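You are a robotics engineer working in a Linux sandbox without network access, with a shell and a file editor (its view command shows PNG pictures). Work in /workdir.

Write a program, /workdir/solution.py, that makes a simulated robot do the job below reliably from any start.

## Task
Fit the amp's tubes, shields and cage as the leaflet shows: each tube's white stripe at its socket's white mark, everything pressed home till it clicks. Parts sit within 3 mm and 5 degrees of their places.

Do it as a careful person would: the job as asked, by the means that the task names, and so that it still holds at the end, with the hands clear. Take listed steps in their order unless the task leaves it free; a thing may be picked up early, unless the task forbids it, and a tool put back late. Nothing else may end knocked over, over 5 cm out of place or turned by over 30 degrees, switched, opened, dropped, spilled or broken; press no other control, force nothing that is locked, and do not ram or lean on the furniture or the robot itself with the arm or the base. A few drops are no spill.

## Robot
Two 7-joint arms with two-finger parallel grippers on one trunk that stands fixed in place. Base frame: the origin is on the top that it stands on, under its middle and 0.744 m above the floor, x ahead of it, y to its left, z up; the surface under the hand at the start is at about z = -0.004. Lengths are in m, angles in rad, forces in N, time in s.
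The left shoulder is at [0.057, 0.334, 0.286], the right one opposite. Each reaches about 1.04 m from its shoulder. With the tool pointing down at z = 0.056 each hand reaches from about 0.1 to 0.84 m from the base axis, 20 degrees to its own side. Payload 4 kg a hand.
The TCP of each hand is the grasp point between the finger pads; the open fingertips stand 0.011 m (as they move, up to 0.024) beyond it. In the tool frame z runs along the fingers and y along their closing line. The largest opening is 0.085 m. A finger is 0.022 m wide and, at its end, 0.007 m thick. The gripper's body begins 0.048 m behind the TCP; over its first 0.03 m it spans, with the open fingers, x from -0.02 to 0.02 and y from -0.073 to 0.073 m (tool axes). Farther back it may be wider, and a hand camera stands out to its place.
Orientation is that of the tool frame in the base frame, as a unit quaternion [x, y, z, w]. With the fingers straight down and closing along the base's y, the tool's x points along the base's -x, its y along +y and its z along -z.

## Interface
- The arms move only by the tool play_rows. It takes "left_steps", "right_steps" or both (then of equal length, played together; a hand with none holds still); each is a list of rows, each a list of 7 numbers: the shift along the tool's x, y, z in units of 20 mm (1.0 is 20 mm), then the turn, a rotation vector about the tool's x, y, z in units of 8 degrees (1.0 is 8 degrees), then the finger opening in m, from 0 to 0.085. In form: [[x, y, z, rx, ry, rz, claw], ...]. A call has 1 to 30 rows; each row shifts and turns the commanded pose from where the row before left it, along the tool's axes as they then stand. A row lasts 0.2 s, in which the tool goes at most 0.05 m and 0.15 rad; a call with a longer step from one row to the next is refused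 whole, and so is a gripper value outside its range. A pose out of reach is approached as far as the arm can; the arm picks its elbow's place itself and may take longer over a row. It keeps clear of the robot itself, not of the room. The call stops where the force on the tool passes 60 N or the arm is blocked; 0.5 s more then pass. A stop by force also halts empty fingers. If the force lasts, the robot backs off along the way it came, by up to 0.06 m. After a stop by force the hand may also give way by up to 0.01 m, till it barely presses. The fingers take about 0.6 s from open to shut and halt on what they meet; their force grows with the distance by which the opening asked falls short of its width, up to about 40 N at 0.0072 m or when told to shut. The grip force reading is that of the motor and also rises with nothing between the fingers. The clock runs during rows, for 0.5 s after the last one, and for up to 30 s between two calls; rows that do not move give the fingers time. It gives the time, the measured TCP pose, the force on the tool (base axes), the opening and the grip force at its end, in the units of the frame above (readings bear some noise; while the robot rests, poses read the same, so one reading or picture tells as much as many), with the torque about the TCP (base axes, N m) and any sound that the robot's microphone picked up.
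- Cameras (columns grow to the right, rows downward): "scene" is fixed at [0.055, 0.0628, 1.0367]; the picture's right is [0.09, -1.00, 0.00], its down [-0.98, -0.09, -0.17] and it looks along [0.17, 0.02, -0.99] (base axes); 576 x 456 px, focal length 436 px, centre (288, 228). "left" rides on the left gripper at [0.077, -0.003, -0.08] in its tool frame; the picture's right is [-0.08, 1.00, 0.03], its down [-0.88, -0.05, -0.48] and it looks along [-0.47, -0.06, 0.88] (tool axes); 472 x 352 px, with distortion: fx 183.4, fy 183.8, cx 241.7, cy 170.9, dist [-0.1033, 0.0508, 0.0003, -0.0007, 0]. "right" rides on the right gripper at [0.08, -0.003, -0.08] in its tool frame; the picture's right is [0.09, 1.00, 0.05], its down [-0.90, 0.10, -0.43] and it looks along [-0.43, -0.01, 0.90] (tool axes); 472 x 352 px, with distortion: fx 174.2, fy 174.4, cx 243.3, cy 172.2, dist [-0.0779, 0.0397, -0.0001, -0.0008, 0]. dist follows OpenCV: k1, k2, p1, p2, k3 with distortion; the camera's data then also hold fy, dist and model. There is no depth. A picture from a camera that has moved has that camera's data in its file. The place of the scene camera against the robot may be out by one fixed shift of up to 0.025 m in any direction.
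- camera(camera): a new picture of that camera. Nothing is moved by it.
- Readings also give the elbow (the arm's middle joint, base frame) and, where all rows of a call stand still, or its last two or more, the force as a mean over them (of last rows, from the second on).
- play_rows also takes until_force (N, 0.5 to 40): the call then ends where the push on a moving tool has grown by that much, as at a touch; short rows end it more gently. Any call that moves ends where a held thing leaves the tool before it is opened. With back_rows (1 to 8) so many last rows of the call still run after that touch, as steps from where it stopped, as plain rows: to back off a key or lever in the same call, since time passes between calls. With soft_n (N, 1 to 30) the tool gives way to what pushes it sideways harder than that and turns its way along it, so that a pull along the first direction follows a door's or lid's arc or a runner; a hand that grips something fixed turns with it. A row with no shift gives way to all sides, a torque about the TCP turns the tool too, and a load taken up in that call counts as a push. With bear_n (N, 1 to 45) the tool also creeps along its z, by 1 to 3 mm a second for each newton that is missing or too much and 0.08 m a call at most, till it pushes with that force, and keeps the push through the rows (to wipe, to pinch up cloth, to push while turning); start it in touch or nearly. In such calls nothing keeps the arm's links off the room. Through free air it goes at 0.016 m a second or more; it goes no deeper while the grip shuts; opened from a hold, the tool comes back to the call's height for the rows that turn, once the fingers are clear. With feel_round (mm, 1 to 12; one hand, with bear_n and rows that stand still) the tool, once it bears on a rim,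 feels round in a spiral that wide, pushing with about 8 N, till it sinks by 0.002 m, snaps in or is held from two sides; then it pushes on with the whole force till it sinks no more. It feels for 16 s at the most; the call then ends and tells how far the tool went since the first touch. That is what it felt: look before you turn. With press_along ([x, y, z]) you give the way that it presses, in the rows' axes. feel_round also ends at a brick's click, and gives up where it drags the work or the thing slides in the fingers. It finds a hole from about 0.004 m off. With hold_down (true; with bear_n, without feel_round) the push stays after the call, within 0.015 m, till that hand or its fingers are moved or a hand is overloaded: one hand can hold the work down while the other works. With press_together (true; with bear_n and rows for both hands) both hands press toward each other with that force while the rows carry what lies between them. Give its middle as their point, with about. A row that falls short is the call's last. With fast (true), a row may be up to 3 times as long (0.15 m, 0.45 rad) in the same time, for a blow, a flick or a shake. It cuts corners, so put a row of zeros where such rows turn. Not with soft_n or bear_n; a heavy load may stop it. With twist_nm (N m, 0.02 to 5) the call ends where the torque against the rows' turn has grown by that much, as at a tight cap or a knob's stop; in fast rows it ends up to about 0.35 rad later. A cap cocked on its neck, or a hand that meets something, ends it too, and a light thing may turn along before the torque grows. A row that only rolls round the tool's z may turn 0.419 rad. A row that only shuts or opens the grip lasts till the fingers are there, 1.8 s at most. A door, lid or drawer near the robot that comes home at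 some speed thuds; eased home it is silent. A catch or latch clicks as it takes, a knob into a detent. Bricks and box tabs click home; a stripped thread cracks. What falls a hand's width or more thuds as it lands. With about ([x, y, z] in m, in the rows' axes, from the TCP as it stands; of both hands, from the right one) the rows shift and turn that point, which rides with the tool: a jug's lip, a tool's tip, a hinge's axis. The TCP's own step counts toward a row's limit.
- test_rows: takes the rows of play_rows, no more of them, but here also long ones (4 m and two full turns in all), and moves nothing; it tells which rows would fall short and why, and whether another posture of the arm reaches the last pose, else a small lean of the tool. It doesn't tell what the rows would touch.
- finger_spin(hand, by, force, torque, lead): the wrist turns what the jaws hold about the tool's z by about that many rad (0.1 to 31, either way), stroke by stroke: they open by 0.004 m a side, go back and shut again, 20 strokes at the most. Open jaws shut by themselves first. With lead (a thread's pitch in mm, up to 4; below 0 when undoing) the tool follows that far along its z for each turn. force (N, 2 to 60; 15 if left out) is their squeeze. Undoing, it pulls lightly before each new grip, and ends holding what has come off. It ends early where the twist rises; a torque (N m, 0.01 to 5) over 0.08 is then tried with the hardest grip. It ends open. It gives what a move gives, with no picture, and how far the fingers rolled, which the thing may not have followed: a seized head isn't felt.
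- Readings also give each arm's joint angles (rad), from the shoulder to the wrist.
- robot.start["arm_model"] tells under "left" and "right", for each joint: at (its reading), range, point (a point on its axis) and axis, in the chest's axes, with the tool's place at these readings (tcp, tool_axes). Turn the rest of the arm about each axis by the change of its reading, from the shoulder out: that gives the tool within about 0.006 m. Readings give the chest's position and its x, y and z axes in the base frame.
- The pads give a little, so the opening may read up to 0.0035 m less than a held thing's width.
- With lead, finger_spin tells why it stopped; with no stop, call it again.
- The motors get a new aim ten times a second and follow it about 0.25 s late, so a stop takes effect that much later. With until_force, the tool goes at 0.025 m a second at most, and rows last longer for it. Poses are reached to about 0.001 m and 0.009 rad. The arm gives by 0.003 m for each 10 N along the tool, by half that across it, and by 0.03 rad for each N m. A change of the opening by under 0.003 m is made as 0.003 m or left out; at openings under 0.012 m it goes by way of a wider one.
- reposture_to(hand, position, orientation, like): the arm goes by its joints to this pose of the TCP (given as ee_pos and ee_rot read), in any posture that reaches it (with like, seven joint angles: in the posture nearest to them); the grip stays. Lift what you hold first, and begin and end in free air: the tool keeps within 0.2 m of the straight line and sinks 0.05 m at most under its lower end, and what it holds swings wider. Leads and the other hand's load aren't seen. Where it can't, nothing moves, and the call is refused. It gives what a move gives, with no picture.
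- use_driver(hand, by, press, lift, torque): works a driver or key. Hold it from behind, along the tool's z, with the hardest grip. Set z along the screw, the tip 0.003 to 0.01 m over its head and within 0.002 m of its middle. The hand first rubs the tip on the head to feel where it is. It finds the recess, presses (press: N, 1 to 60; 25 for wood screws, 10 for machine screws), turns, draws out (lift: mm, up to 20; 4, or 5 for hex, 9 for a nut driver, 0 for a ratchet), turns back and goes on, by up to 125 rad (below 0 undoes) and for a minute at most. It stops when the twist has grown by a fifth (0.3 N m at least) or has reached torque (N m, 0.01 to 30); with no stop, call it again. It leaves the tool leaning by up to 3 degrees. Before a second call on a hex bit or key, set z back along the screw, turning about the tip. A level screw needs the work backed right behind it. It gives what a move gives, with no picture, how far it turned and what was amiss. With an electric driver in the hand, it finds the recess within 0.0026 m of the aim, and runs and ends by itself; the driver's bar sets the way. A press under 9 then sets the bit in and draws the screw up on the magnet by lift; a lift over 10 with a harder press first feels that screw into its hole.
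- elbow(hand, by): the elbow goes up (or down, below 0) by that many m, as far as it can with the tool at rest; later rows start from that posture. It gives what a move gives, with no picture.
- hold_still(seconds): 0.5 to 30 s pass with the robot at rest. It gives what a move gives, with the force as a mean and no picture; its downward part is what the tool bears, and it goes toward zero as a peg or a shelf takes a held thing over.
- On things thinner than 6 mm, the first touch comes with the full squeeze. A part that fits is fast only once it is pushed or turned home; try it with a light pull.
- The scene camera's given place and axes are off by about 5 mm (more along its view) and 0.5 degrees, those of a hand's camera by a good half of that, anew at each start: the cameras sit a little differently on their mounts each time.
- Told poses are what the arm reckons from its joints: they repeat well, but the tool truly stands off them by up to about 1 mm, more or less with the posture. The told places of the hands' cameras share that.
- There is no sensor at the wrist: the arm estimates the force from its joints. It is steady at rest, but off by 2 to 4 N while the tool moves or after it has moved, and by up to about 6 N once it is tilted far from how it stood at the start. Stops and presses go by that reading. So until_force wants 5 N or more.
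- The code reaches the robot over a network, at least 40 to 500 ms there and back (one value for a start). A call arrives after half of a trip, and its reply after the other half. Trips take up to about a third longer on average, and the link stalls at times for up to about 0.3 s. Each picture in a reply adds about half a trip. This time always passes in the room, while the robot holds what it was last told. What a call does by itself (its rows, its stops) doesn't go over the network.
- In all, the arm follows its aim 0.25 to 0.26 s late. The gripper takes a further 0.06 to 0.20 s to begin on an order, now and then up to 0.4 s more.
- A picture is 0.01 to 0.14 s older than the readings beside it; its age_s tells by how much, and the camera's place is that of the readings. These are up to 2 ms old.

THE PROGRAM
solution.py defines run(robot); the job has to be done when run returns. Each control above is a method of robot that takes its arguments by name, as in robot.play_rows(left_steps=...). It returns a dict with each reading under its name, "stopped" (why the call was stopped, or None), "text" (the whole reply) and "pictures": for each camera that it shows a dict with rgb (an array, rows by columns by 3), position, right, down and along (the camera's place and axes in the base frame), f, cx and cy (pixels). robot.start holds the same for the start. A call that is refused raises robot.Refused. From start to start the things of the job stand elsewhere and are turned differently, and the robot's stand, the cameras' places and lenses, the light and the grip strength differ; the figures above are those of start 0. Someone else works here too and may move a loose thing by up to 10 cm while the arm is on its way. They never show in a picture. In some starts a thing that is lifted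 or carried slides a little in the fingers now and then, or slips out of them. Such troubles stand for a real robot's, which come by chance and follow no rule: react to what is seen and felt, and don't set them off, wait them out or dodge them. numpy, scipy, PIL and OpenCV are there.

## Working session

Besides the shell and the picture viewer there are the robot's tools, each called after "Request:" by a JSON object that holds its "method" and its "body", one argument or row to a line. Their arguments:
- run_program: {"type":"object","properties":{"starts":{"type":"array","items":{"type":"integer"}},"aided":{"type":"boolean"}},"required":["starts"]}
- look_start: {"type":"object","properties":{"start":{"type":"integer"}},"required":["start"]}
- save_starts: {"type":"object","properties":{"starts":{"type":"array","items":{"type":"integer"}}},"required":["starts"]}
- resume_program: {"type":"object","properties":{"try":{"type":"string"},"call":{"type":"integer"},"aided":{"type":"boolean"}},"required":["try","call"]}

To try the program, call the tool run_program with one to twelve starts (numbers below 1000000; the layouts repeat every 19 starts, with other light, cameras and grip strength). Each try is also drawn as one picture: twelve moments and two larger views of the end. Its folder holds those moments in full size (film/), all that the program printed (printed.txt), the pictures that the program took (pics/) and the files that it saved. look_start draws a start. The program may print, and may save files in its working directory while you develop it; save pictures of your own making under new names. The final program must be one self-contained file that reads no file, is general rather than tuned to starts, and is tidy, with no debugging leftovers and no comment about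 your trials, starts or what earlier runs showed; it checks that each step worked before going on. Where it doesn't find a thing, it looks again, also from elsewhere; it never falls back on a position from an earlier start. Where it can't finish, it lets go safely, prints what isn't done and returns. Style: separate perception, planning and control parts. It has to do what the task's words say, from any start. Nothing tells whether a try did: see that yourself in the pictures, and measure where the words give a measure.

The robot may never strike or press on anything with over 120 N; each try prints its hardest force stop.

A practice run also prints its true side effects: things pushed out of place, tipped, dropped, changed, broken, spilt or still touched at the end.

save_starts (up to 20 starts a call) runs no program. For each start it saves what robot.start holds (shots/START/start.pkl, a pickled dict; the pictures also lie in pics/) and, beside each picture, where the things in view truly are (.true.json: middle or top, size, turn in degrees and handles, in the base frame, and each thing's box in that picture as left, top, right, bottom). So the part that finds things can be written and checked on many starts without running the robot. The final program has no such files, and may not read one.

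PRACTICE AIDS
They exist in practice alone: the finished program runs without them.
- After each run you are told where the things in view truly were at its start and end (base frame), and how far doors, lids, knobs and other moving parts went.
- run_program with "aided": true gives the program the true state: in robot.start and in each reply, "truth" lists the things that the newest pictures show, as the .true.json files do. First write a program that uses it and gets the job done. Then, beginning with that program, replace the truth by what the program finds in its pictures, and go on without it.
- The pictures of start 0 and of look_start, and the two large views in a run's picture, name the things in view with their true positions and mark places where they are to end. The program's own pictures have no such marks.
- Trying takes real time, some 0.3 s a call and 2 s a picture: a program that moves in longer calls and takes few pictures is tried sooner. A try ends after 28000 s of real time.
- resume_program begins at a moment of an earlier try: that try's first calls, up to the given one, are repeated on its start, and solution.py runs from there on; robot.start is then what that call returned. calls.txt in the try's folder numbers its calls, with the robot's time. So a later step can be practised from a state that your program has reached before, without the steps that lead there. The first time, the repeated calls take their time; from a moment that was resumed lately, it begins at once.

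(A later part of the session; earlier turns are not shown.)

```bash
cd /workdir && cat src/a_head.py src/b_kit.py src/u_job.py
```

```text
"""Fits a tube amp's tubes, shields and cage with two arms.

A part that lies on the bench is lifted by one hand and passed to the other, which takes it by
its top. The free hand's camera then measures how it is held, and the part is lowered onto its
seat and pressed home.

Sections: geometry, the kit, perception, planning, control, the job.
"""
from contextlib import suppress
from copy import copy
from dataclasses import dataclass, field, replace
from functools import cached_property, lru_cache, partial
from itertools import chain, islice, takewhile

import cv2
import numpy as np
from scipy import ndimage
from scipy.linalg import expm
from scipy.optimize import least_squares
from scipy.spatial.transform import Rotation

# ======================================================================================
# Geometry
# ======================================================================================

EX, EY, EZ = np.eye(3)
DOWN = np.diag([-1.0, 1.0, -1.0])
HANDS = ("left", "right")
DEBUG = {}  # DEV
note = checkpoint = lambda *a, **k: None  # DEV


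def other(hand):
    return "right" if hand == "left" else "left"


def unit(v):
    v = np.asarray(v, float)
    return v / (np.linalg.norm(v, axis=-1, keepdims=True) + 1e-12)


def turn(rotvec):
    return Rotation.from_rotvec(rotvec).as_matrix()


def rotvec(matrix):
    return Rotation.from_matrix(matrix).as_rotvec()


def wrap(angle):
    return (angle + np.pi) % (2 * np.pi) - np.pi


def heading(angle):
    angle = np.asarray(angle, float)
    return np.stack([np.cos(angle), np.sin(angle), np.zeros_like(angle)], -1)


def pose(position=(0, 0, 0), axes=np.eye(3)):
    matrix = np.eye(4)
    matrix[:3, :3], matrix[:3, 3] = axes, position
    return matrix


def spin(angle):
    return pose(axes=turn(EZ * angle))


def inverse(matrix):
    return pose(-matrix[:3, :3].T @ matrix[:3, 3], matrix[:3, :3].T)


def carry(matrix, points):
    return np.asarray(points, float) @ matrix[:3, :3].T + matrix[:3, 3]


def axes_from(z, x_hint):
    """Axes with the given z, and x as near to the hint as can be."""
    z = unit(z)
    y = np.cross(z, x_hint)
    if np.linalg.norm(y) < 1e-6:
        y = np.cross(z, np.roll(x_hint, 1))
    y = unit(y)
    return np.column_stack([np.cross(y, z), y, z])


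def on_level(motion, point):
    """The share of a motion, as it moves a point, that goes along the bench."""
    axes = turn(EZ * rotvec(motion[:3, :3]))
    return pose((carry(motion, point) - axes @ point) * [1, 1, 0], axes)


def grid(*ticks):
    return np.stack(np.meshgrid(*ticks, indexing="ij"), -1).reshape(-1, len(ticks))


def interpolate(start, end, step, swing):
    """Evenly spaced poses after `start` up to `end`, at most a step and a swing apart."""
    shift, twist = end[:3, 3] - start[:3, 3], rotvec(start[:3, :3].T @ end[:3, :3])
    count = max(1, int(np.ceil(max(np.linalg.norm(shift) / step, np.linalg.norm(twist) / swing))))
    return [pose(start[:3, 3] + shift * share, start[:3, :3] @ turn(twist * share))
            for share in np.arange(1, count + 1) / count]


def angles_to(degrees, step):
    return np.radians(np.arange(0, degrees, step))


def bearing(azimuth, elevation):
    return np.cos(elevation) * heading(azimuth) + np.sin(elevation) * EZ


@dataclass
class Solid:
    """A box, or a cylinder along its z, given by its middle's pose and its half sizes."""
    frame: np.ndarray
    half: np.ndarray
    is_round: bool = False

    def distance(self, points):
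        local = (points - self.frame[:3, 3]) @ self.frame[:3, :3]
        if self.is_round:
            over = np.stack([np.hypot(local[..., 0], local[..., 1]) - self.half[0],
                             np.abs(local[..., 2]) - self.half[2]], -1)
        else:
            over = np.abs(local) - self.half
        return np.sqrt((np.maximum(over, 0) ** 2).sum(-1)) + np.minimum(over.max(-1), 0)

    def hides(self, eye, points):
        """Whether the lines from the eye to the points pass through the solid."""
        start = carry(inverse(self.frame), eye)
        run = carry(inverse(self.frame), points) - start + 1e-12
        ends = np.stack([(-self.half - start) / run, (self.half - start) / run])
        enter, leave = ends.min(0).max(-1), ends.max(0).min(-1)
        if self.is_round:
            square = (run[..., :2] ** 2).sum(-1)
            middle = -(run[..., :2] @ start[:2]) / square
            chord = np.sqrt(np.maximum(middle ** 2 - (start[:2] @ start[:2] - self.half[0] ** 2) / square, 0))
            enter, leave = np.maximum(enter, middle - chord), np.minimum(leave, middle + chord)
        return np.maximum(enter, 0) < np.minimum(leave, 1)


def block(frame, low, high, is_round=False):
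    low, high = np.asarray(low, float), np.asarray(high, float)
    return Solid(frame @ pose((low + high) / 2), (high - low) / 2, is_round)
# ======================================================================================
# The kit. Sizes are nominal; one common scale is measured on the amp.
# ======================================================================================

# The amp's frame lies on the bench under its row of sockets: x to its back, y to its left.
# The sockets' marks face its front.
SOCKET_Y = np.array([0.108, 0.045, -0.035, -0.095])
SOCKET_TOP, SOCKET_RADIUS, PIN_CIRCLE = 0.0754, 0.0155, 0.0088
CHASSIS = np.array([(-0.05, -0.15, 0.009), (0.12, 0.15, 0.062)])
TRANSFORMERS = np.array([(0.045, -0.125, 0.062), (0.115, 0.125, 0.13)])
CONTROLS = np.array([(-0.066, -0.135, 0.018), (-0.05, 0.05, 0.052)])
PLATE = np.array([(-0.023, -0.119, 0.062), (0.023, -0.011, 0.066)])

HOLDER = np.array([(-0.119, -0.0245, 0.003), (0.119, 0.0245, 0.022)])
HOLDER_PAD = np.array([(-0.12, -0.03, 0.0), (0.12, 0.03, 0.003)])
HOLDER_HOLES = grid((-0.09, -0.03, 0.03, 0.09), [0], [0.01])
PAGE_WIDTH, PAGE_HEIGHT, PAGE_LEAN = 0.412, 0.3, np.radians(30)

PINS, LABEL, BASE_TOP = 0.012, (0.0185, 0.0235), 0.033
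STRIPE_WIDTH, FACET = 0.0048, np.radians(18)
FLATS = np.arange(FACET / 2, 2 * np.pi, FACET)
LOWER_DISC, UPPER_DISC_FROM_TOP = 0.0405, 0.015
CAGE_BAR = 0.0585


@dataclass
class Amp:
    frame: np.ndarray
    scale: float

    @property
    def bench(self):
        return self.frame[2, 3]

    def point(self, local):
        return carry(self.frame, self.scale * np.asarray(local, float))

    def socket(self, index):
        return self.point([0, SOCKET_Y[index], SOCKET_TOP])

    def is_under(self, places):
        local = carry(inverse(self.frame), places)[..., :2] / self.scale
        return ((local > CHASSIS[0, :2]) & (local < CHASSIS[1, :2])).all(-1)

    def floor(self, place):
        """The height of what a thing rests on at a place: the chassis or the bench."""
        return self.bench + self.is_under(place) * self.scale * CHASSIS[1, 2]

    def nudged(self, change):
        """Shifted by x, y, z, turned about the vertical and scaled."""
        return Amp(pose(change[:3]) @ self.frame @ spin(change[3]), self.scale + change[4])

    def solids(self):
        boxes = CHASSIS * [(1, 1, 0), (1, 1, 1)], TRANSFORMERS, CONTROLS
        return [block(self.frame, *self.scale * box) for box in boxes]


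@dataclass(frozen=True)
class Kind:
    """A sort of part. Its frame lies at its foot, with z toward its top; seated, it has the amp's axes.

    If it goes down to within `lead_in` of its seat without a push, it has found its way in.
    """
    name: str
    length: float
    radius: float
    top_radius: float
    base_tone: tuple = ()
    half_width: float = 0.0
    lead_in: float = 0.0045

    @property
    def is_tube(self):
        return bool(self.base_tone)

    @property
    def anchor(self):
        """The height of its most telling spot."""
        return (PINS + BASE_TOP) / 2 if self.is_tube else self.length / 2


PREAMP = Kind("preamp tube", 0.0715, 0.0142, 0.0132, (0.92, 0.58, 0.33))
POWER = Kind("power tube", 0.0895, 0.0155, 0.0145, (0.3, 0.3, 0.3))
RECTIFIER = Kind("rectifier", 0.0965, 0.016, 0.0151, (1.1, 0.32, 0.3))
SHIELD = Kind("shield", 0.077, 0.0185, 0.0185, lead_in=0.0055)
CAGE = Kind("cage", 0.106, 0.0265, 0.0265, half_width=0.058, lead_in=0.0036)
TUBES = (PREAMP, POWER, RECTIFIER)

# The leaflet's steps: each part and where its foot sits in the amp's frame.
STEPS = [(kind, (0, y, SOCKET_TOP - PINS)) for kind, y in zip((PREAMP, PREAMP, POWER, RECTIFIER), SOCKET_Y)]
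STEPS += [(SHIELD, (0, y, CHASSIS[1, 2])) for y in SOCKET_Y[:2]]
STEPS += [(CAGE, (0, SOCKET_Y[2:].mean(), CHASSIS[1, 2]))]


@dataclass(eq=False)
class Part:
    kind: Kind
    scale: float
    frame: np.ndarray
    score: float = 0.0

    @property
    def length(self):
        return self.kind.length * self.scale

    @property
    def radius(self):
        return self.kind.radius * self.scale

    @property
    def axis(self):
        return self.frame[:3, 2]

    @property
    def is_standing(self):
        return self.axis[2] > 0.9

    @property
    def middle(self):
        return carry(self.frame, EZ * self.length / 2)

    @property
    def corners(self):
        side = max(self.radius, self.kind.half_width * self.scale)
        return np.array([(-self.radius, -side, 0), (self.radius, side, self.length)])

    def point(self, local):
        return carry(self.frame, self.scale * np.asarray(local, float))

    def moved(self, matrix):
        return replace(self, frame=matrix @ self.frame)

    def flipped(self):
        """Turned end for end about its anchor."""
        return replace(self, frame=self.frame @ pose(EZ * 2 * self.scale * self.kind.anchor, turn(EX * np.pi)))

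    def spun(self, angle):
        return replace(self, frame=self.frame @ spin(angle))

    def solid(self):
        return block(self.frame, *self.corners, self.kind is not CAGE)
# ======================================================================================
# The job
# ======================================================================================

class Job:
    """Takes the leaflet's steps in order, and repeats what does not work."""

    def __init__(self, robot):
        self.body = Body(robot)
        self.scout = Scout(self.body)
        self.handler = Handler(self.body, self.scout)
        self.steps = list(STEPS)

    def persist(self, action, tries):
        """Repeats an action until it goes through. Tells if it did."""
        for attempt in range(tries):
            self.body.attempt = attempt
            checkpoint(self)  # DEV
            try:
                action()
                return True
            except Setback as setback:
                print(f"Setback: {setback}.")
                note("setback", text=str(setback))  # DEV
                self.handler.recover()
        return False

    def fit_next(self):
        """Carries the next step on from wherever it stands."""
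        scout, handler, bench = self.scout, self.handler, self.scout.bench
        if handler.held is not None and handler.patience <= 0:
            handler.patience = 3
            handler.put_down()
        if handler.held is None:
            if not scout.is_surveyed:
                scout.survey()
            handler.pick(bench.next_seat().kind)
        if not is_top_hold(handler.held):
            handler.hand_over()
        if scout.is_amp_in_doubt:
            scout.park(handler.hand)
            scout.look_at_seat(other(handler.hand), bench.next_seat())
            handler.sight = None
        if handler.sight is None and not handler.inspect() and self.body.attempt < 6:
            handler.regrip()
        handler.insert(bench.next_seat())

    def verify(self):
        """Looks whether the part that clicked last sits as it should."""
        scout, bench = self.scout, self.scout.bench
        seat = bench.seated[-1]
        self.clear_hands()
        views = scout.look_at_seat(hands_for(seat.middle)[self.body.attempt % 2], seat)
        found = fit_part(seat, [slide(0.003 * way) for way in (EX, EY)], views, bench.screens(seat))
        stripe = stripe_angle(found, views[:2], bench.screens(seat)) if seat.kind.is_tube else 0.0
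        note("verify", part=seat, found=found, views=views, bench=bench, score=found.score, shift=found.middle - seat.middle, stripe=stripe and np.degrees(stripe), followed=DEBUG["amp"])  # DEV
        if found.score < FOUND / 2 or np.linalg.norm(found.middle - seat.middle) > 0.003:
            raise Setback(f"the {seat.kind.name} is not seen on its seat")
        if stripe is None or abs(stripe) > np.radians(5):
            raise Setback(f"the stripe of the {seat.kind.name} is not seen at its mark")

    def clear_hands(self):
        for hand in HANDS:
            self.scout.park(hand)
            if hand != self.handler.hand:
                self.body.grip(hand, OPEN)

    def work(self):
        is_ready, doubtful = self.persist(self.scout.find_amp, 4), []
        while is_ready and self.steps and self.persist(self.fit_next, 16):
            kind, _ = self.steps.pop(0)
            if not self.persist(self.verify, 3):
                doubtful.append(kind.name)
        if self.handler.held is not None:
            self.persist(self.handler.put_down, 4)
        self.persist(self.clear_hands, 3)
        if doubtful:
            print("Clicked, but not seen to sit right:", ", ".join(doubtful))
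        if self.steps:
            print("Not fitted:", ", ".join(kind.name for kind, _ in self.steps))
        else:
            print("All parts have clicked home.")


def run(robot):
    Job(robot).work()
```

```bash
cd /workdir && cat src/n_world.py src/r_body.py
```

```text
# ======================================================================================
# Planning: room to move
# ======================================================================================

NO_BALLS = np.empty((0, 4))
MAST = pose((-0.005, 0, 0.12), turn(EY * -0.245))
MAST_ZONE = block(MAST, (-0.11, -0.11, 0.2), (0.11, 0.11, 0.9), True)


def trunk_solids():
    """The mast between the robot's arms, and the plates that they stand on."""
    return [block(pose(), (-0.06, -0.056, -0.02), (0.052, 0.056, 0.1), True),
            *(block(pose((0.057, y, 0)), (-0.05, -0.05, -0.02), (0.05, 0.05, 0.017)) for y in (-0.334, 0.334)),
            block(pose(), (-0.12, -0.032, 0.09), (0.078, 0.032, 0.135)),
            block(MAST, (-0.028, -0.028, 0), (0.028, 0.028, 0.9), True)]


def unknown_room():
    """What to keep clear of before anything has been seen."""
    return trunk_solids() + [block(pose(), (-1, -2, -1), (2, 2, 0.15)), block(pose(), (0.45, -2, -1), (2, 2, 0.29)),
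                             block(pose(), (0.64, -2, -1), (2, 2, 2))]


def room(bench, headroom):
    """The bench top with headroom over it, the wall behind the leaflet, and the unseen sides."""
    page = bench.leaflet
    foot = pose(carry(page.frame, page.half * [-1, 0, -1]), axes_from(EZ, page.frame[:3, 0]))
    return [block(pose(), (-1, -2, -1), (2, 2, bench.amp.bench + headroom)), block(foot, (0.21, -2, -1), (2, 2, 2)),
            block(pose(), (0.4, 0.53, -1), (2, 2, 0.29)), block(pose(), (-1, 0.56, -1), (2, 2, 0.08)),
            block(pose(), (-1, -2, -1), (2, -0.58, 0.15))]


def fingertip(width):
    """How far the fingertips stand beyond the TCP at an opening."""
    return np.sqrt(0.0575 ** 2 - (width / 2 - 0.0057) ** 2) - 0.033


def hand_balls(width, camera):
    """Balls (x, y, z, radius) in the tool frame that fill out a hand with its camera."""
    tip, half = fingertip(width), width / 2
    swing = 0.695 - np.arcsin((half - 0.0057) / 0.0575)
    crank = np.array([0.0306 + 0.0317 * np.cos(swing - 0.12), -0.0835 + 0.0317 * np.sin(swing - 0.12)])
    side = [(x, half + radius - 0.0005, tip - back, radius) for back, radius in ((0.0035, 0.0042), (0.01, 0.0052))
            for x in (radius - 0.0117, 0, 0.0117 - radius)]
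    side += [(x, half + 0.007, tip - 0.019, 0.007) for x in (-0.005, 0.005)]
    side += [(x, half + 0.009, tip - 0.031, 0.009) for x in (-0.004, 0.004)]
    side += [(0, half + 0.017, tip - 0.043, 0.011)]
    for y, z in np.linspace([half + 0.0075, tip - 0.0445], [0.0132, -0.0775], 4)[:3]:
        side += [(x, y, z, 0.0075) for x in (-0.013, 0.013)]
    for y, z in np.linspace([half + 0.0255, tip - 0.051], crank, 3):
        side += [(x, y, z, 0.01) for x in (-0.006, 0.006)]
    side += [(x, 0.021, -0.086, 0.023) for x in (-0.009, 0.009)]
    side += [(0.052, 0.028, -0.158, 0.024), (-0.04, 0.008, -0.1, 0.022)]
    side = np.array(side)
    middle = [(0, 0, -0.115, 0.043), (0, 0, -0.155, 0.046), (0.052, 0, -0.158, 0.024),
              (*(camera + [0.006, 0, -0.014]), 0.026)]
    return np.vstack([side, side * [1, -1, 1, 1], middle])


def place_balls(frames, balls):
    """The balls as they stand at each of the poses."""
    frames = frames.reshape(-1, 4, 4)
    centres = balls[:, :3] @ frames[:, :3, :3].transpose(0, 2, 1) + frames[:, None, :3, 3]
    return np.concatenate([centres, np.broadcast_to(balls[:, 3:], centres.shape[:2] + (1,))], -1)


def link_balls(points):
    """Balls along the upper arm, the forearm and the wrist, from the joints' points."""
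    balls = []
    for start, end, shares, radius in ((1, 3, np.linspace(0, 1, 8), 0.062),
                                       (3, 5, np.linspace(0.17, 1, 6), 0.054),
                                       (5, 6, (0.33, 0.66), 0.046)):
        for share in shares:
            centre = points[:, start] + share * (points[:, end] - points[:, start])
            balls.append(np.column_stack([centre, np.full(len(centre), radius)]))
    return np.stack(balls, 1)


def gap_to_solids(balls, solids, horizon=0.06):
    """For each set of balls its least distance to the solids, up to the horizon."""
    gaps = np.full(len(balls), horizon)
    low, high = balls[..., :3].min(0), balls[..., :3].max(0)
    spread = np.linalg.norm(high - low, axis=1) / 2 + balls[0, :, 3]
    for solid in solids:
        near = solid.distance((low + high) / 2) - spread < horizon
        if near.any():
            gaps = np.minimum(gaps, (solid.distance(balls[:, near, :3]) - balls[:, near, 3]).min(1))
    return gaps


def gap_to_balls(balls, others):
    """For each set of balls its least distance to other balls."""
    squares = ((balls[..., :3] ** 2).sum(-1)[..., None] + (others[..., :3] ** 2).sum(-1)[..., None, :]
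               - 2 * balls[..., :3] @ np.swapaxes(others[..., :3], -1, -2))
    return (np.sqrt(np.maximum(squares, 0)) - balls[..., 3:] - others[..., None, :, 3]).min((1, 2))


@dataclass
class Stance:
    """How an arm stands: its posture, its opening and the balls of its load in the tool frame.

    The trail holds the postures by which it came, the latest first.
    """
    arm: Arm
    camera: np.ndarray
    posture: np.ndarray
    width: float
    load: np.ndarray = field(default_factory=NO_BALLS.copy)
    trail: tuple = ()
    attempt: int = 0

    def hand(self):
        return np.vstack([hand_balls(self.width, self.camera[:3, 3]), self.load])

    def balls(self):
        points, _, tools = self.arm.forward(self.posture)
        return np.vstack([link_balls(points)[0], place_balls(tools, self.hand())[0]])

    def sweep_to(self, tool):
        """The balls of the arm on a short way to a tool pose."""
        postures = np.linspace(self.posture, self.arm.settle(self.posture, tool)[0][0], 4)
        return np.vstack([replace(self, posture=posture).balls() for posture in postures])

    def column(self):
        return block(pose(self.arm.shoulder), (-0.052, -0.052, -0.4), (0.052, 0.052, 0), True)


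class Mover:
    """Plans for one arm among the solids, while the other arm stands still."""

    MARGIN = 0.015
    WEIGHTS = np.array([1.0, 1.2, 0.8, 1.0, 0.6, 0.6, 0.25])

    def __init__(self, stance, partner, solids, partner_balls=None):
        self.stance, self.arm, self.solids = stance, stance.arm, solids
        self.columns = [stance.column(), partner.column(), MAST_ZONE]
        self.hand = stance.hand()
        self.others = partner.balls() if partner_balls is None else partner_balls

    def arm_gaps(self, postures):
        """Clearance of the links, of the hand from its own arm, and of the posture from awkward ones.

        Awkward are singular postures, and those in which the fingers point upward.
        """
        points, _, tools = self.arm.forward(postures)
        links, hand = link_balls(points), place_balls(tools, self.hand)
        gaps = [gap_to_solids(links[:, 1:], self.solids), gap_to_solids(links[:, 8:], self.columns),
                gap_to_solids(hand, self.columns), gap_to_balls(hand, links[:, :7]),
                self.arm.leverage(postures), 0.25 * (0.11 - tools[:, 2, 2])]
        if len(self.others):
            gaps.append(gap_to_balls(links, self.others))
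        return np.min(gaps, axis=0)

    def hand_gaps(self, tools):
        hand = place_balls(tools, self.hand)
        gaps = gap_to_solids(hand, self.solids + self.columns)
        return np.minimum(gaps, gap_to_balls(hand, self.others)) if len(self.others) else gaps

    def gaps(self, postures):
        return np.minimum(self.arm_gaps(postures), self.hand_gaps(self.arm.forward(postures)[2]))

    def effort(self, postures):
        """Joint travel from the present posture, with a surcharge on awkward postures."""
        travel = np.linalg.norm((postures - self.stance.posture) * self.WEIGHTS, axis=1)
        twisted = np.maximum(np.abs(postures[:, [0, 2, 4]]) - [1.6, 2.0, 1.9], 0).sum(1)
        cramped = np.maximum(0.25 - self.arm.slack(postures), 0)
        return travel + 1.5 * twisted + 4 * cramped + 0.5 * np.maximum(np.abs(postures[:, 1]) - 1.1, 0)

    def options(self, tool, margin=MARGIN):
        """Clear postures for a tool pose and their efforts, the best first."""
        postures = self.arm.postures(tool)
        if not len(postures):
            return postures, np.empty(0)
        gaps = self.arm_gaps(postures)
        efforts = self.effort(postures) + 20 * np.maximum(0.045 - gaps, 0)
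        order = [i for i in np.argsort(efforts) if gaps[i] > margin]
        return postures[order], efforts[order]

    def follow(self, posture, tools, margin=0.008):
        """The posture after straight moves through the tool poses; None if the arm can't follow."""
        trail = []
        for tool in tools:
            for step in interpolate(self.arm.forward(posture)[2][0], tool, 0.03, 0.3):
                (posture,), (reached,) = self.arm.settle(posture, step, 3)
                if not reached or self.arm.slack(posture) < 0.05:
                    return None
                trail.append(posture)
        return posture if self.arm_gaps(np.array(trail)).min() > margin else None

    def _between(self, a, b):
        return np.linspace(a, b, int(np.abs((b - a) * self.WEIGHTS).sum() / 0.05) + 3)

    def route(self, goal):
        """Postures that lead to the goal by straight joint moves; None if none are found."""
        start = self.stance.posture
        ends = np.array([start, goal])
        end_gaps = self.gaps(ends) - 0.001

        def is_clear(a, b):
            postures = self._between(a, b)
            away = np.linalg.norm((postures[:, None] - ends) * self.WEIGHTS, axis=-1)
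            needed = np.minimum(0.022, (end_gaps + 0.03 * away).min(1))
            return all((self.gaps(postures[i::3]) > needed[i::3]).all() for i in range(3))

        path = [start, goal] if is_clear(start, goal) else self._search(goal, is_clear)
        if path is None:
            return None
        path = self._shorten(path, is_clear)
        return [posture for a, b in zip(path, path[1:]) for posture in self._legs(a, b)]

    def _search(self, goal, is_clear):
        """Grows a tree of clear moves from each end until the two meet; in need also from the way back."""
        way_back, random = [self.stance.posture, *self.stance.trail], np.random.default_rng(self.stance.attempt)
        trees = [[way_back[:1]], [[goal]]]
        for attempt in range(500):
            if attempt == 60:
                clear = list(takewhile(lambda leg: is_clear(*leg), zip(way_back, way_back[1:])))
                trees[0] += [way_back[:count + 2] for count in range(len(clear))]
            grown, facing = trees[attempt % 2], trees[1 - attempt % 2]
            branch = grown[random.integers(len(grown)) if attempt > 12 else 0]
            if attempt < 6 or attempt % 3 == 0:
                shift = random.normal(0, 0.01 * min(attempt, 7), 3) + EZ * (0.06 + 0.04 * (attempt // 2 % 3))
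                tool = pose(shift) @ self.arm.forward(branch[-1])[2][0]
                new = self.arm.settle(branch[-1], tool)[0][0]
            else:
                pull = random.uniform(0, 0.7, 7) * (facing[0][0] - branch[-1])
                new = branch[-1] + pull + random.normal(0, 0.25, 7)
            new = np.clip(new, self.arm.low + 0.1, self.arm.high - 0.1)
            if new[3] < 0.4 or min(abs(new[1]), abs(new[5])) < 0.15 or not is_clear(branch[-1], new):
                continue
            grown.append(branch + [new])
            for twig in sorted(facing, key=lambda b: np.linalg.norm((b[-1] - new) * self.WEIGHTS))[:3]:
                if is_clear(new, twig[-1]):
                    path = grown[-1] + twig[::-1]
                    return path[::-1] if attempt % 2 else path
        return None

    @staticmethod
    def _shorten(path, is_clear):
        kept = [0]
        while kept[-1] < len(path) - 1:
            here = kept[-1]
            kept.append(next(i for i in range(len(path) - 1, here, -1)
                             if i == here + 1 or is_clear(path[here], path[i])))
        return [path[i] for i in kept]

    def _legs(self, a, b):
        """Splits a joint move until the tool keeps near the straight line on each leg."""
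        trace = self.arm.forward(np.linspace(a, b, 13))[2][:, :3, 3]
        bulge = np.linalg.norm(trace - np.linspace(trace[0], trace[-1], 13), axis=1).max()
        if bulge < 0.12 and trace[:, 2].min() > min(trace[0, 2], trace[-1, 2]) - 0.03:
            return [b]
        return self._legs(a, (a + b) / 2) + self._legs((a + b) / 2, b)

    def way_out(self):
        """The short shift of the tool that gains the most room."""
        shifts = 0.04 * unit(grid((-1, 0, 1), (-1, 0, 1), (0.5, 2)))
        tool = self.arm.forward(self.stance.posture)[2][0]
        postures, reached = self.arm.settle(np.tile(self.stance.posture, (len(shifts), 1)),
                                            np.array([pose(shift) @ tool for shift in shifts]))
        return shifts[np.argmax(self.gaps(postures) + reached + 0.1 * shifts[:, 2])]

    def viewpoints(self, target, offsets, rolls):
        """Tool poses and postures that put the camera at one of the offsets from the target.

        Earlier offsets are preferred. The target shows in the half that the fingers leave free.
        """
        sight = self.stance.camera @ pose(axes=turn(EX * 0.2))
        found = []
        for rank, offset in enumerate(offsets):
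            eye = pose(target + offset, axes_from(-np.asarray(offset), EY))
            tools = np.array([eye @ spin(roll) @ inverse(sight) for roll in np.radians(rolls)])
            for tool in tools[self.hand_gaps(tools) > self.MARGIN]:
                postures, efforts = self.options(tool)
                if len(postures):
                    found.append((efforts[0] + 0.6 * rank, tool, postures[0]))
            if len(found) > 2 and min(f[0] for f in found) < 0.6 * rank + 1.6:
                break
        return [(tool, posture) for _, tool, posture in sorted(found, key=lambda f: f[0])]
# ======================================================================================
# Control: the robot
# ======================================================================================

class Setback(Exception):
    """A step did not work; the caller may look again and repeat it."""


class NoWay(Setback):
    """An arm finds no way to a pose. It has met nothing."""


class Body:
    """The robot's readings and its basic moves."""

    def __init__(self, robot):
        self.robot, self.readings = robot, dict(robot.start)
        chest = pose(self.readings["chest position"], np.array(self.readings["chest axes"]).T)
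        self.arms = {hand: Arm(self.readings["arm_model"][hand], chest) for hand in HANDS}
        self.cameras = {hand: inverse(self.tool(hand)) @ View(self.readings["pictures"][hand], hand).told
                        for hand in HANDS}
        self.mounts = {camera: np.zeros(6) for camera in HANDS + ("scene",)}
        self.aims = {hand: self.tool(hand) for hand in HANDS}
        self.openings = {hand: OPEN for hand in HANDS}
        self.loads = {hand: NO_BALLS for hand in HANDS}
        self.trails = {hand: () for hand in HANDS}
        self.has_clicked = False
        self.attempt = 0

    def variation(self, size):
        """A level shift that is new at each repeated attempt, so that things are seen from elsewhere."""
        return size * min(self.attempt, 1) * heading(2.4 * self.attempt)

    def choose(self, plans):
        """The best of the plans, or at a repeated attempt one of the next best; None if there are none."""
        return ([None] + list(islice(plans, self.attempt % 4 + 1)))[-1]

    def tool(self, hand):
        return pose(self.readings[hand + "_ee_pos"], Rotation.from_quat(self.readings[hand + "_ee_rot"]).as_matrix())

    def posture(self, hand):
        return np.array(self.readings[hand + "_joint angles"])

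    def width(self, hand):
        return float(np.clip(self.readings[hand + "_width"], 0, OPEN))

    def force(self, hand):
        return np.array(self.readings[hand + "_ft_force"])

    def stance(self, hand):
        return Stance(self.arms[hand], self.cameras[hand], self.posture(hand), self.width(hand), self.loads[hand],
                      self.trails[hand], self.attempt)

    def stances(self, hands):
        return {hand: self.stance(hand) for hand in hands}

    def mover(self, hand, solids, partner_balls=None):
        return Mover(self.stance(hand), self.stance(other(hand)), solids, partner_balls)

    def _take_in(self, reply):
        self.readings.update(reply)
        self.has_clicked |= "snap" in str(reply.get("heard"))
        return reply["stopped"]

    def picture(self, camera):
        data = self.robot.camera(camera=camera)["pictures"][camera]
        view = View(data, camera, self.mounts[camera])
        view.tools = {hand: self.tool(hand) for hand in HANDS}
        view.blockers = np.vstack([replace(self.stance(hand), load=NO_BALLS).balls() for hand in HANDS])
        return view

    def play(self, hand, aims, **options):
        """Leads the tool through the poses, one a row. Tells why it stopped early, if it did."""
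        for first in range(0, len(aims), 30):
            rows, before = [], self.aims[hand]
            for aim in aims[first:first + 30]:
                step, before = inverse(before) @ aim, aim
                rows.append([*(step[:3, 3] / 0.02).tolist(), *(np.degrees(rotvec(step[:3, :3])) / 8).tolist(),
                             float(self.openings[hand])])
            try:
                stopped = self._take_in(self.robot.play_rows(**{hand + "_steps": rows}, **options))
            except self.robot.Refused as refusal:
                raise Setback(f"the {hand} arm refused a move: {refusal}") from None
            self.aims[hand] = self.tool(hand) if stopped else before
            if stopped:
                return stopped
        return None

    def glide(self, hand, target, step=0.025, swing=0.12, **options):
        return self.play(hand, interpolate(self.aims[hand], target, step, swing), **options)

    def shift(self, hand, way, step=0.025):
        return self.glide(hand, pose(way) @ self.aims[hand], step)

    def back_off(self, hand):
        return self.glide(hand, self.aims[hand] @ pose(EZ * -0.065), 0.012)

    def grip(self, hand, opening):
        self.openings[hand] = float(np.clip(opening, 0, OPEN))
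        self.play(hand, [self.aims[hand]] * 2)
        return self.width(hand)

    def travel(self, hand, tool, posture, solids):
        """Goes by the joints to a tool pose along a clear route."""
        route = self.mover(hand, solids).route(posture)
        if route is None:
            raise NoWay(f"there is no clear route for the {hand} arm")
        for like in route[:-1]:
            self.swing(hand, like)
        self.swing(hand, route[-1], tool)

    def roll(self, hand, tool, posture, angle):
        """Turns the last joint by an angle from a posture, and fetches the elbow back if it has wandered."""
        aim = tool @ spin(self.arms[hand].signs[6] * angle)
        note("roll", q=self.posture(hand), drift=np.abs(self.posture(hand) - posture)[:6].max(), lev=self.arms[hand].leverage(self.posture(hand))[0])  # DEV
        if np.abs(self.posture(hand) - posture)[:6].max() > 0.5:
            self.swing(hand, np.append(posture[:6], posture[6] + angle), aim)
        elif stopped := self.glide(hand, aim, swing=0.25):
            raise Setback(f"the {hand} hand was stopped as it turned: {stopped}")

    def swing(self, hand, like, aim=None, halvings=3):
        """One straight move of the joints; in halves where the arm won't take it whole."""
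        aim = self.arms[hand].forward(like)[2][0] if aim is None else aim
        self.trails[hand] = (self.posture(hand), *self.trails[hand][:12])
        try:
            stopped = self._take_in(self.robot.reposture_to(
                hand=hand, position=aim[:3, 3].tolist(), like=like.tolist(),
                orientation=Rotation.from_matrix(aim[:3, :3]).as_quat().tolist()))
        except self.robot.Refused as refusal:
            note("refused", hand=hand, a=self.posture(hand), b=like, text=str(refusal)[:40])  # DEV
            if not halvings:
                raise NoWay(f"the {hand} arm refused a move: {refusal}") from None
            self.swing(hand, (self.posture(hand) + like) / 2, None, halvings - 1)
            self.swing(hand, like, aim, halvings - 1)
            return
        self.aims[hand] = self.tool(hand) if stopped else aim
        if stopped:
            raise Setback(f"the {hand} arm was stopped: {stopped}")
        if np.abs(self.posture(hand) - like).max() > 0.6:
            note("flipped", hand=hand, a=self.trails[hand][0], b=like, got=self.posture(hand))  # DEV
            raise NoWay(f"the {hand} arm took another posture than planned")
```

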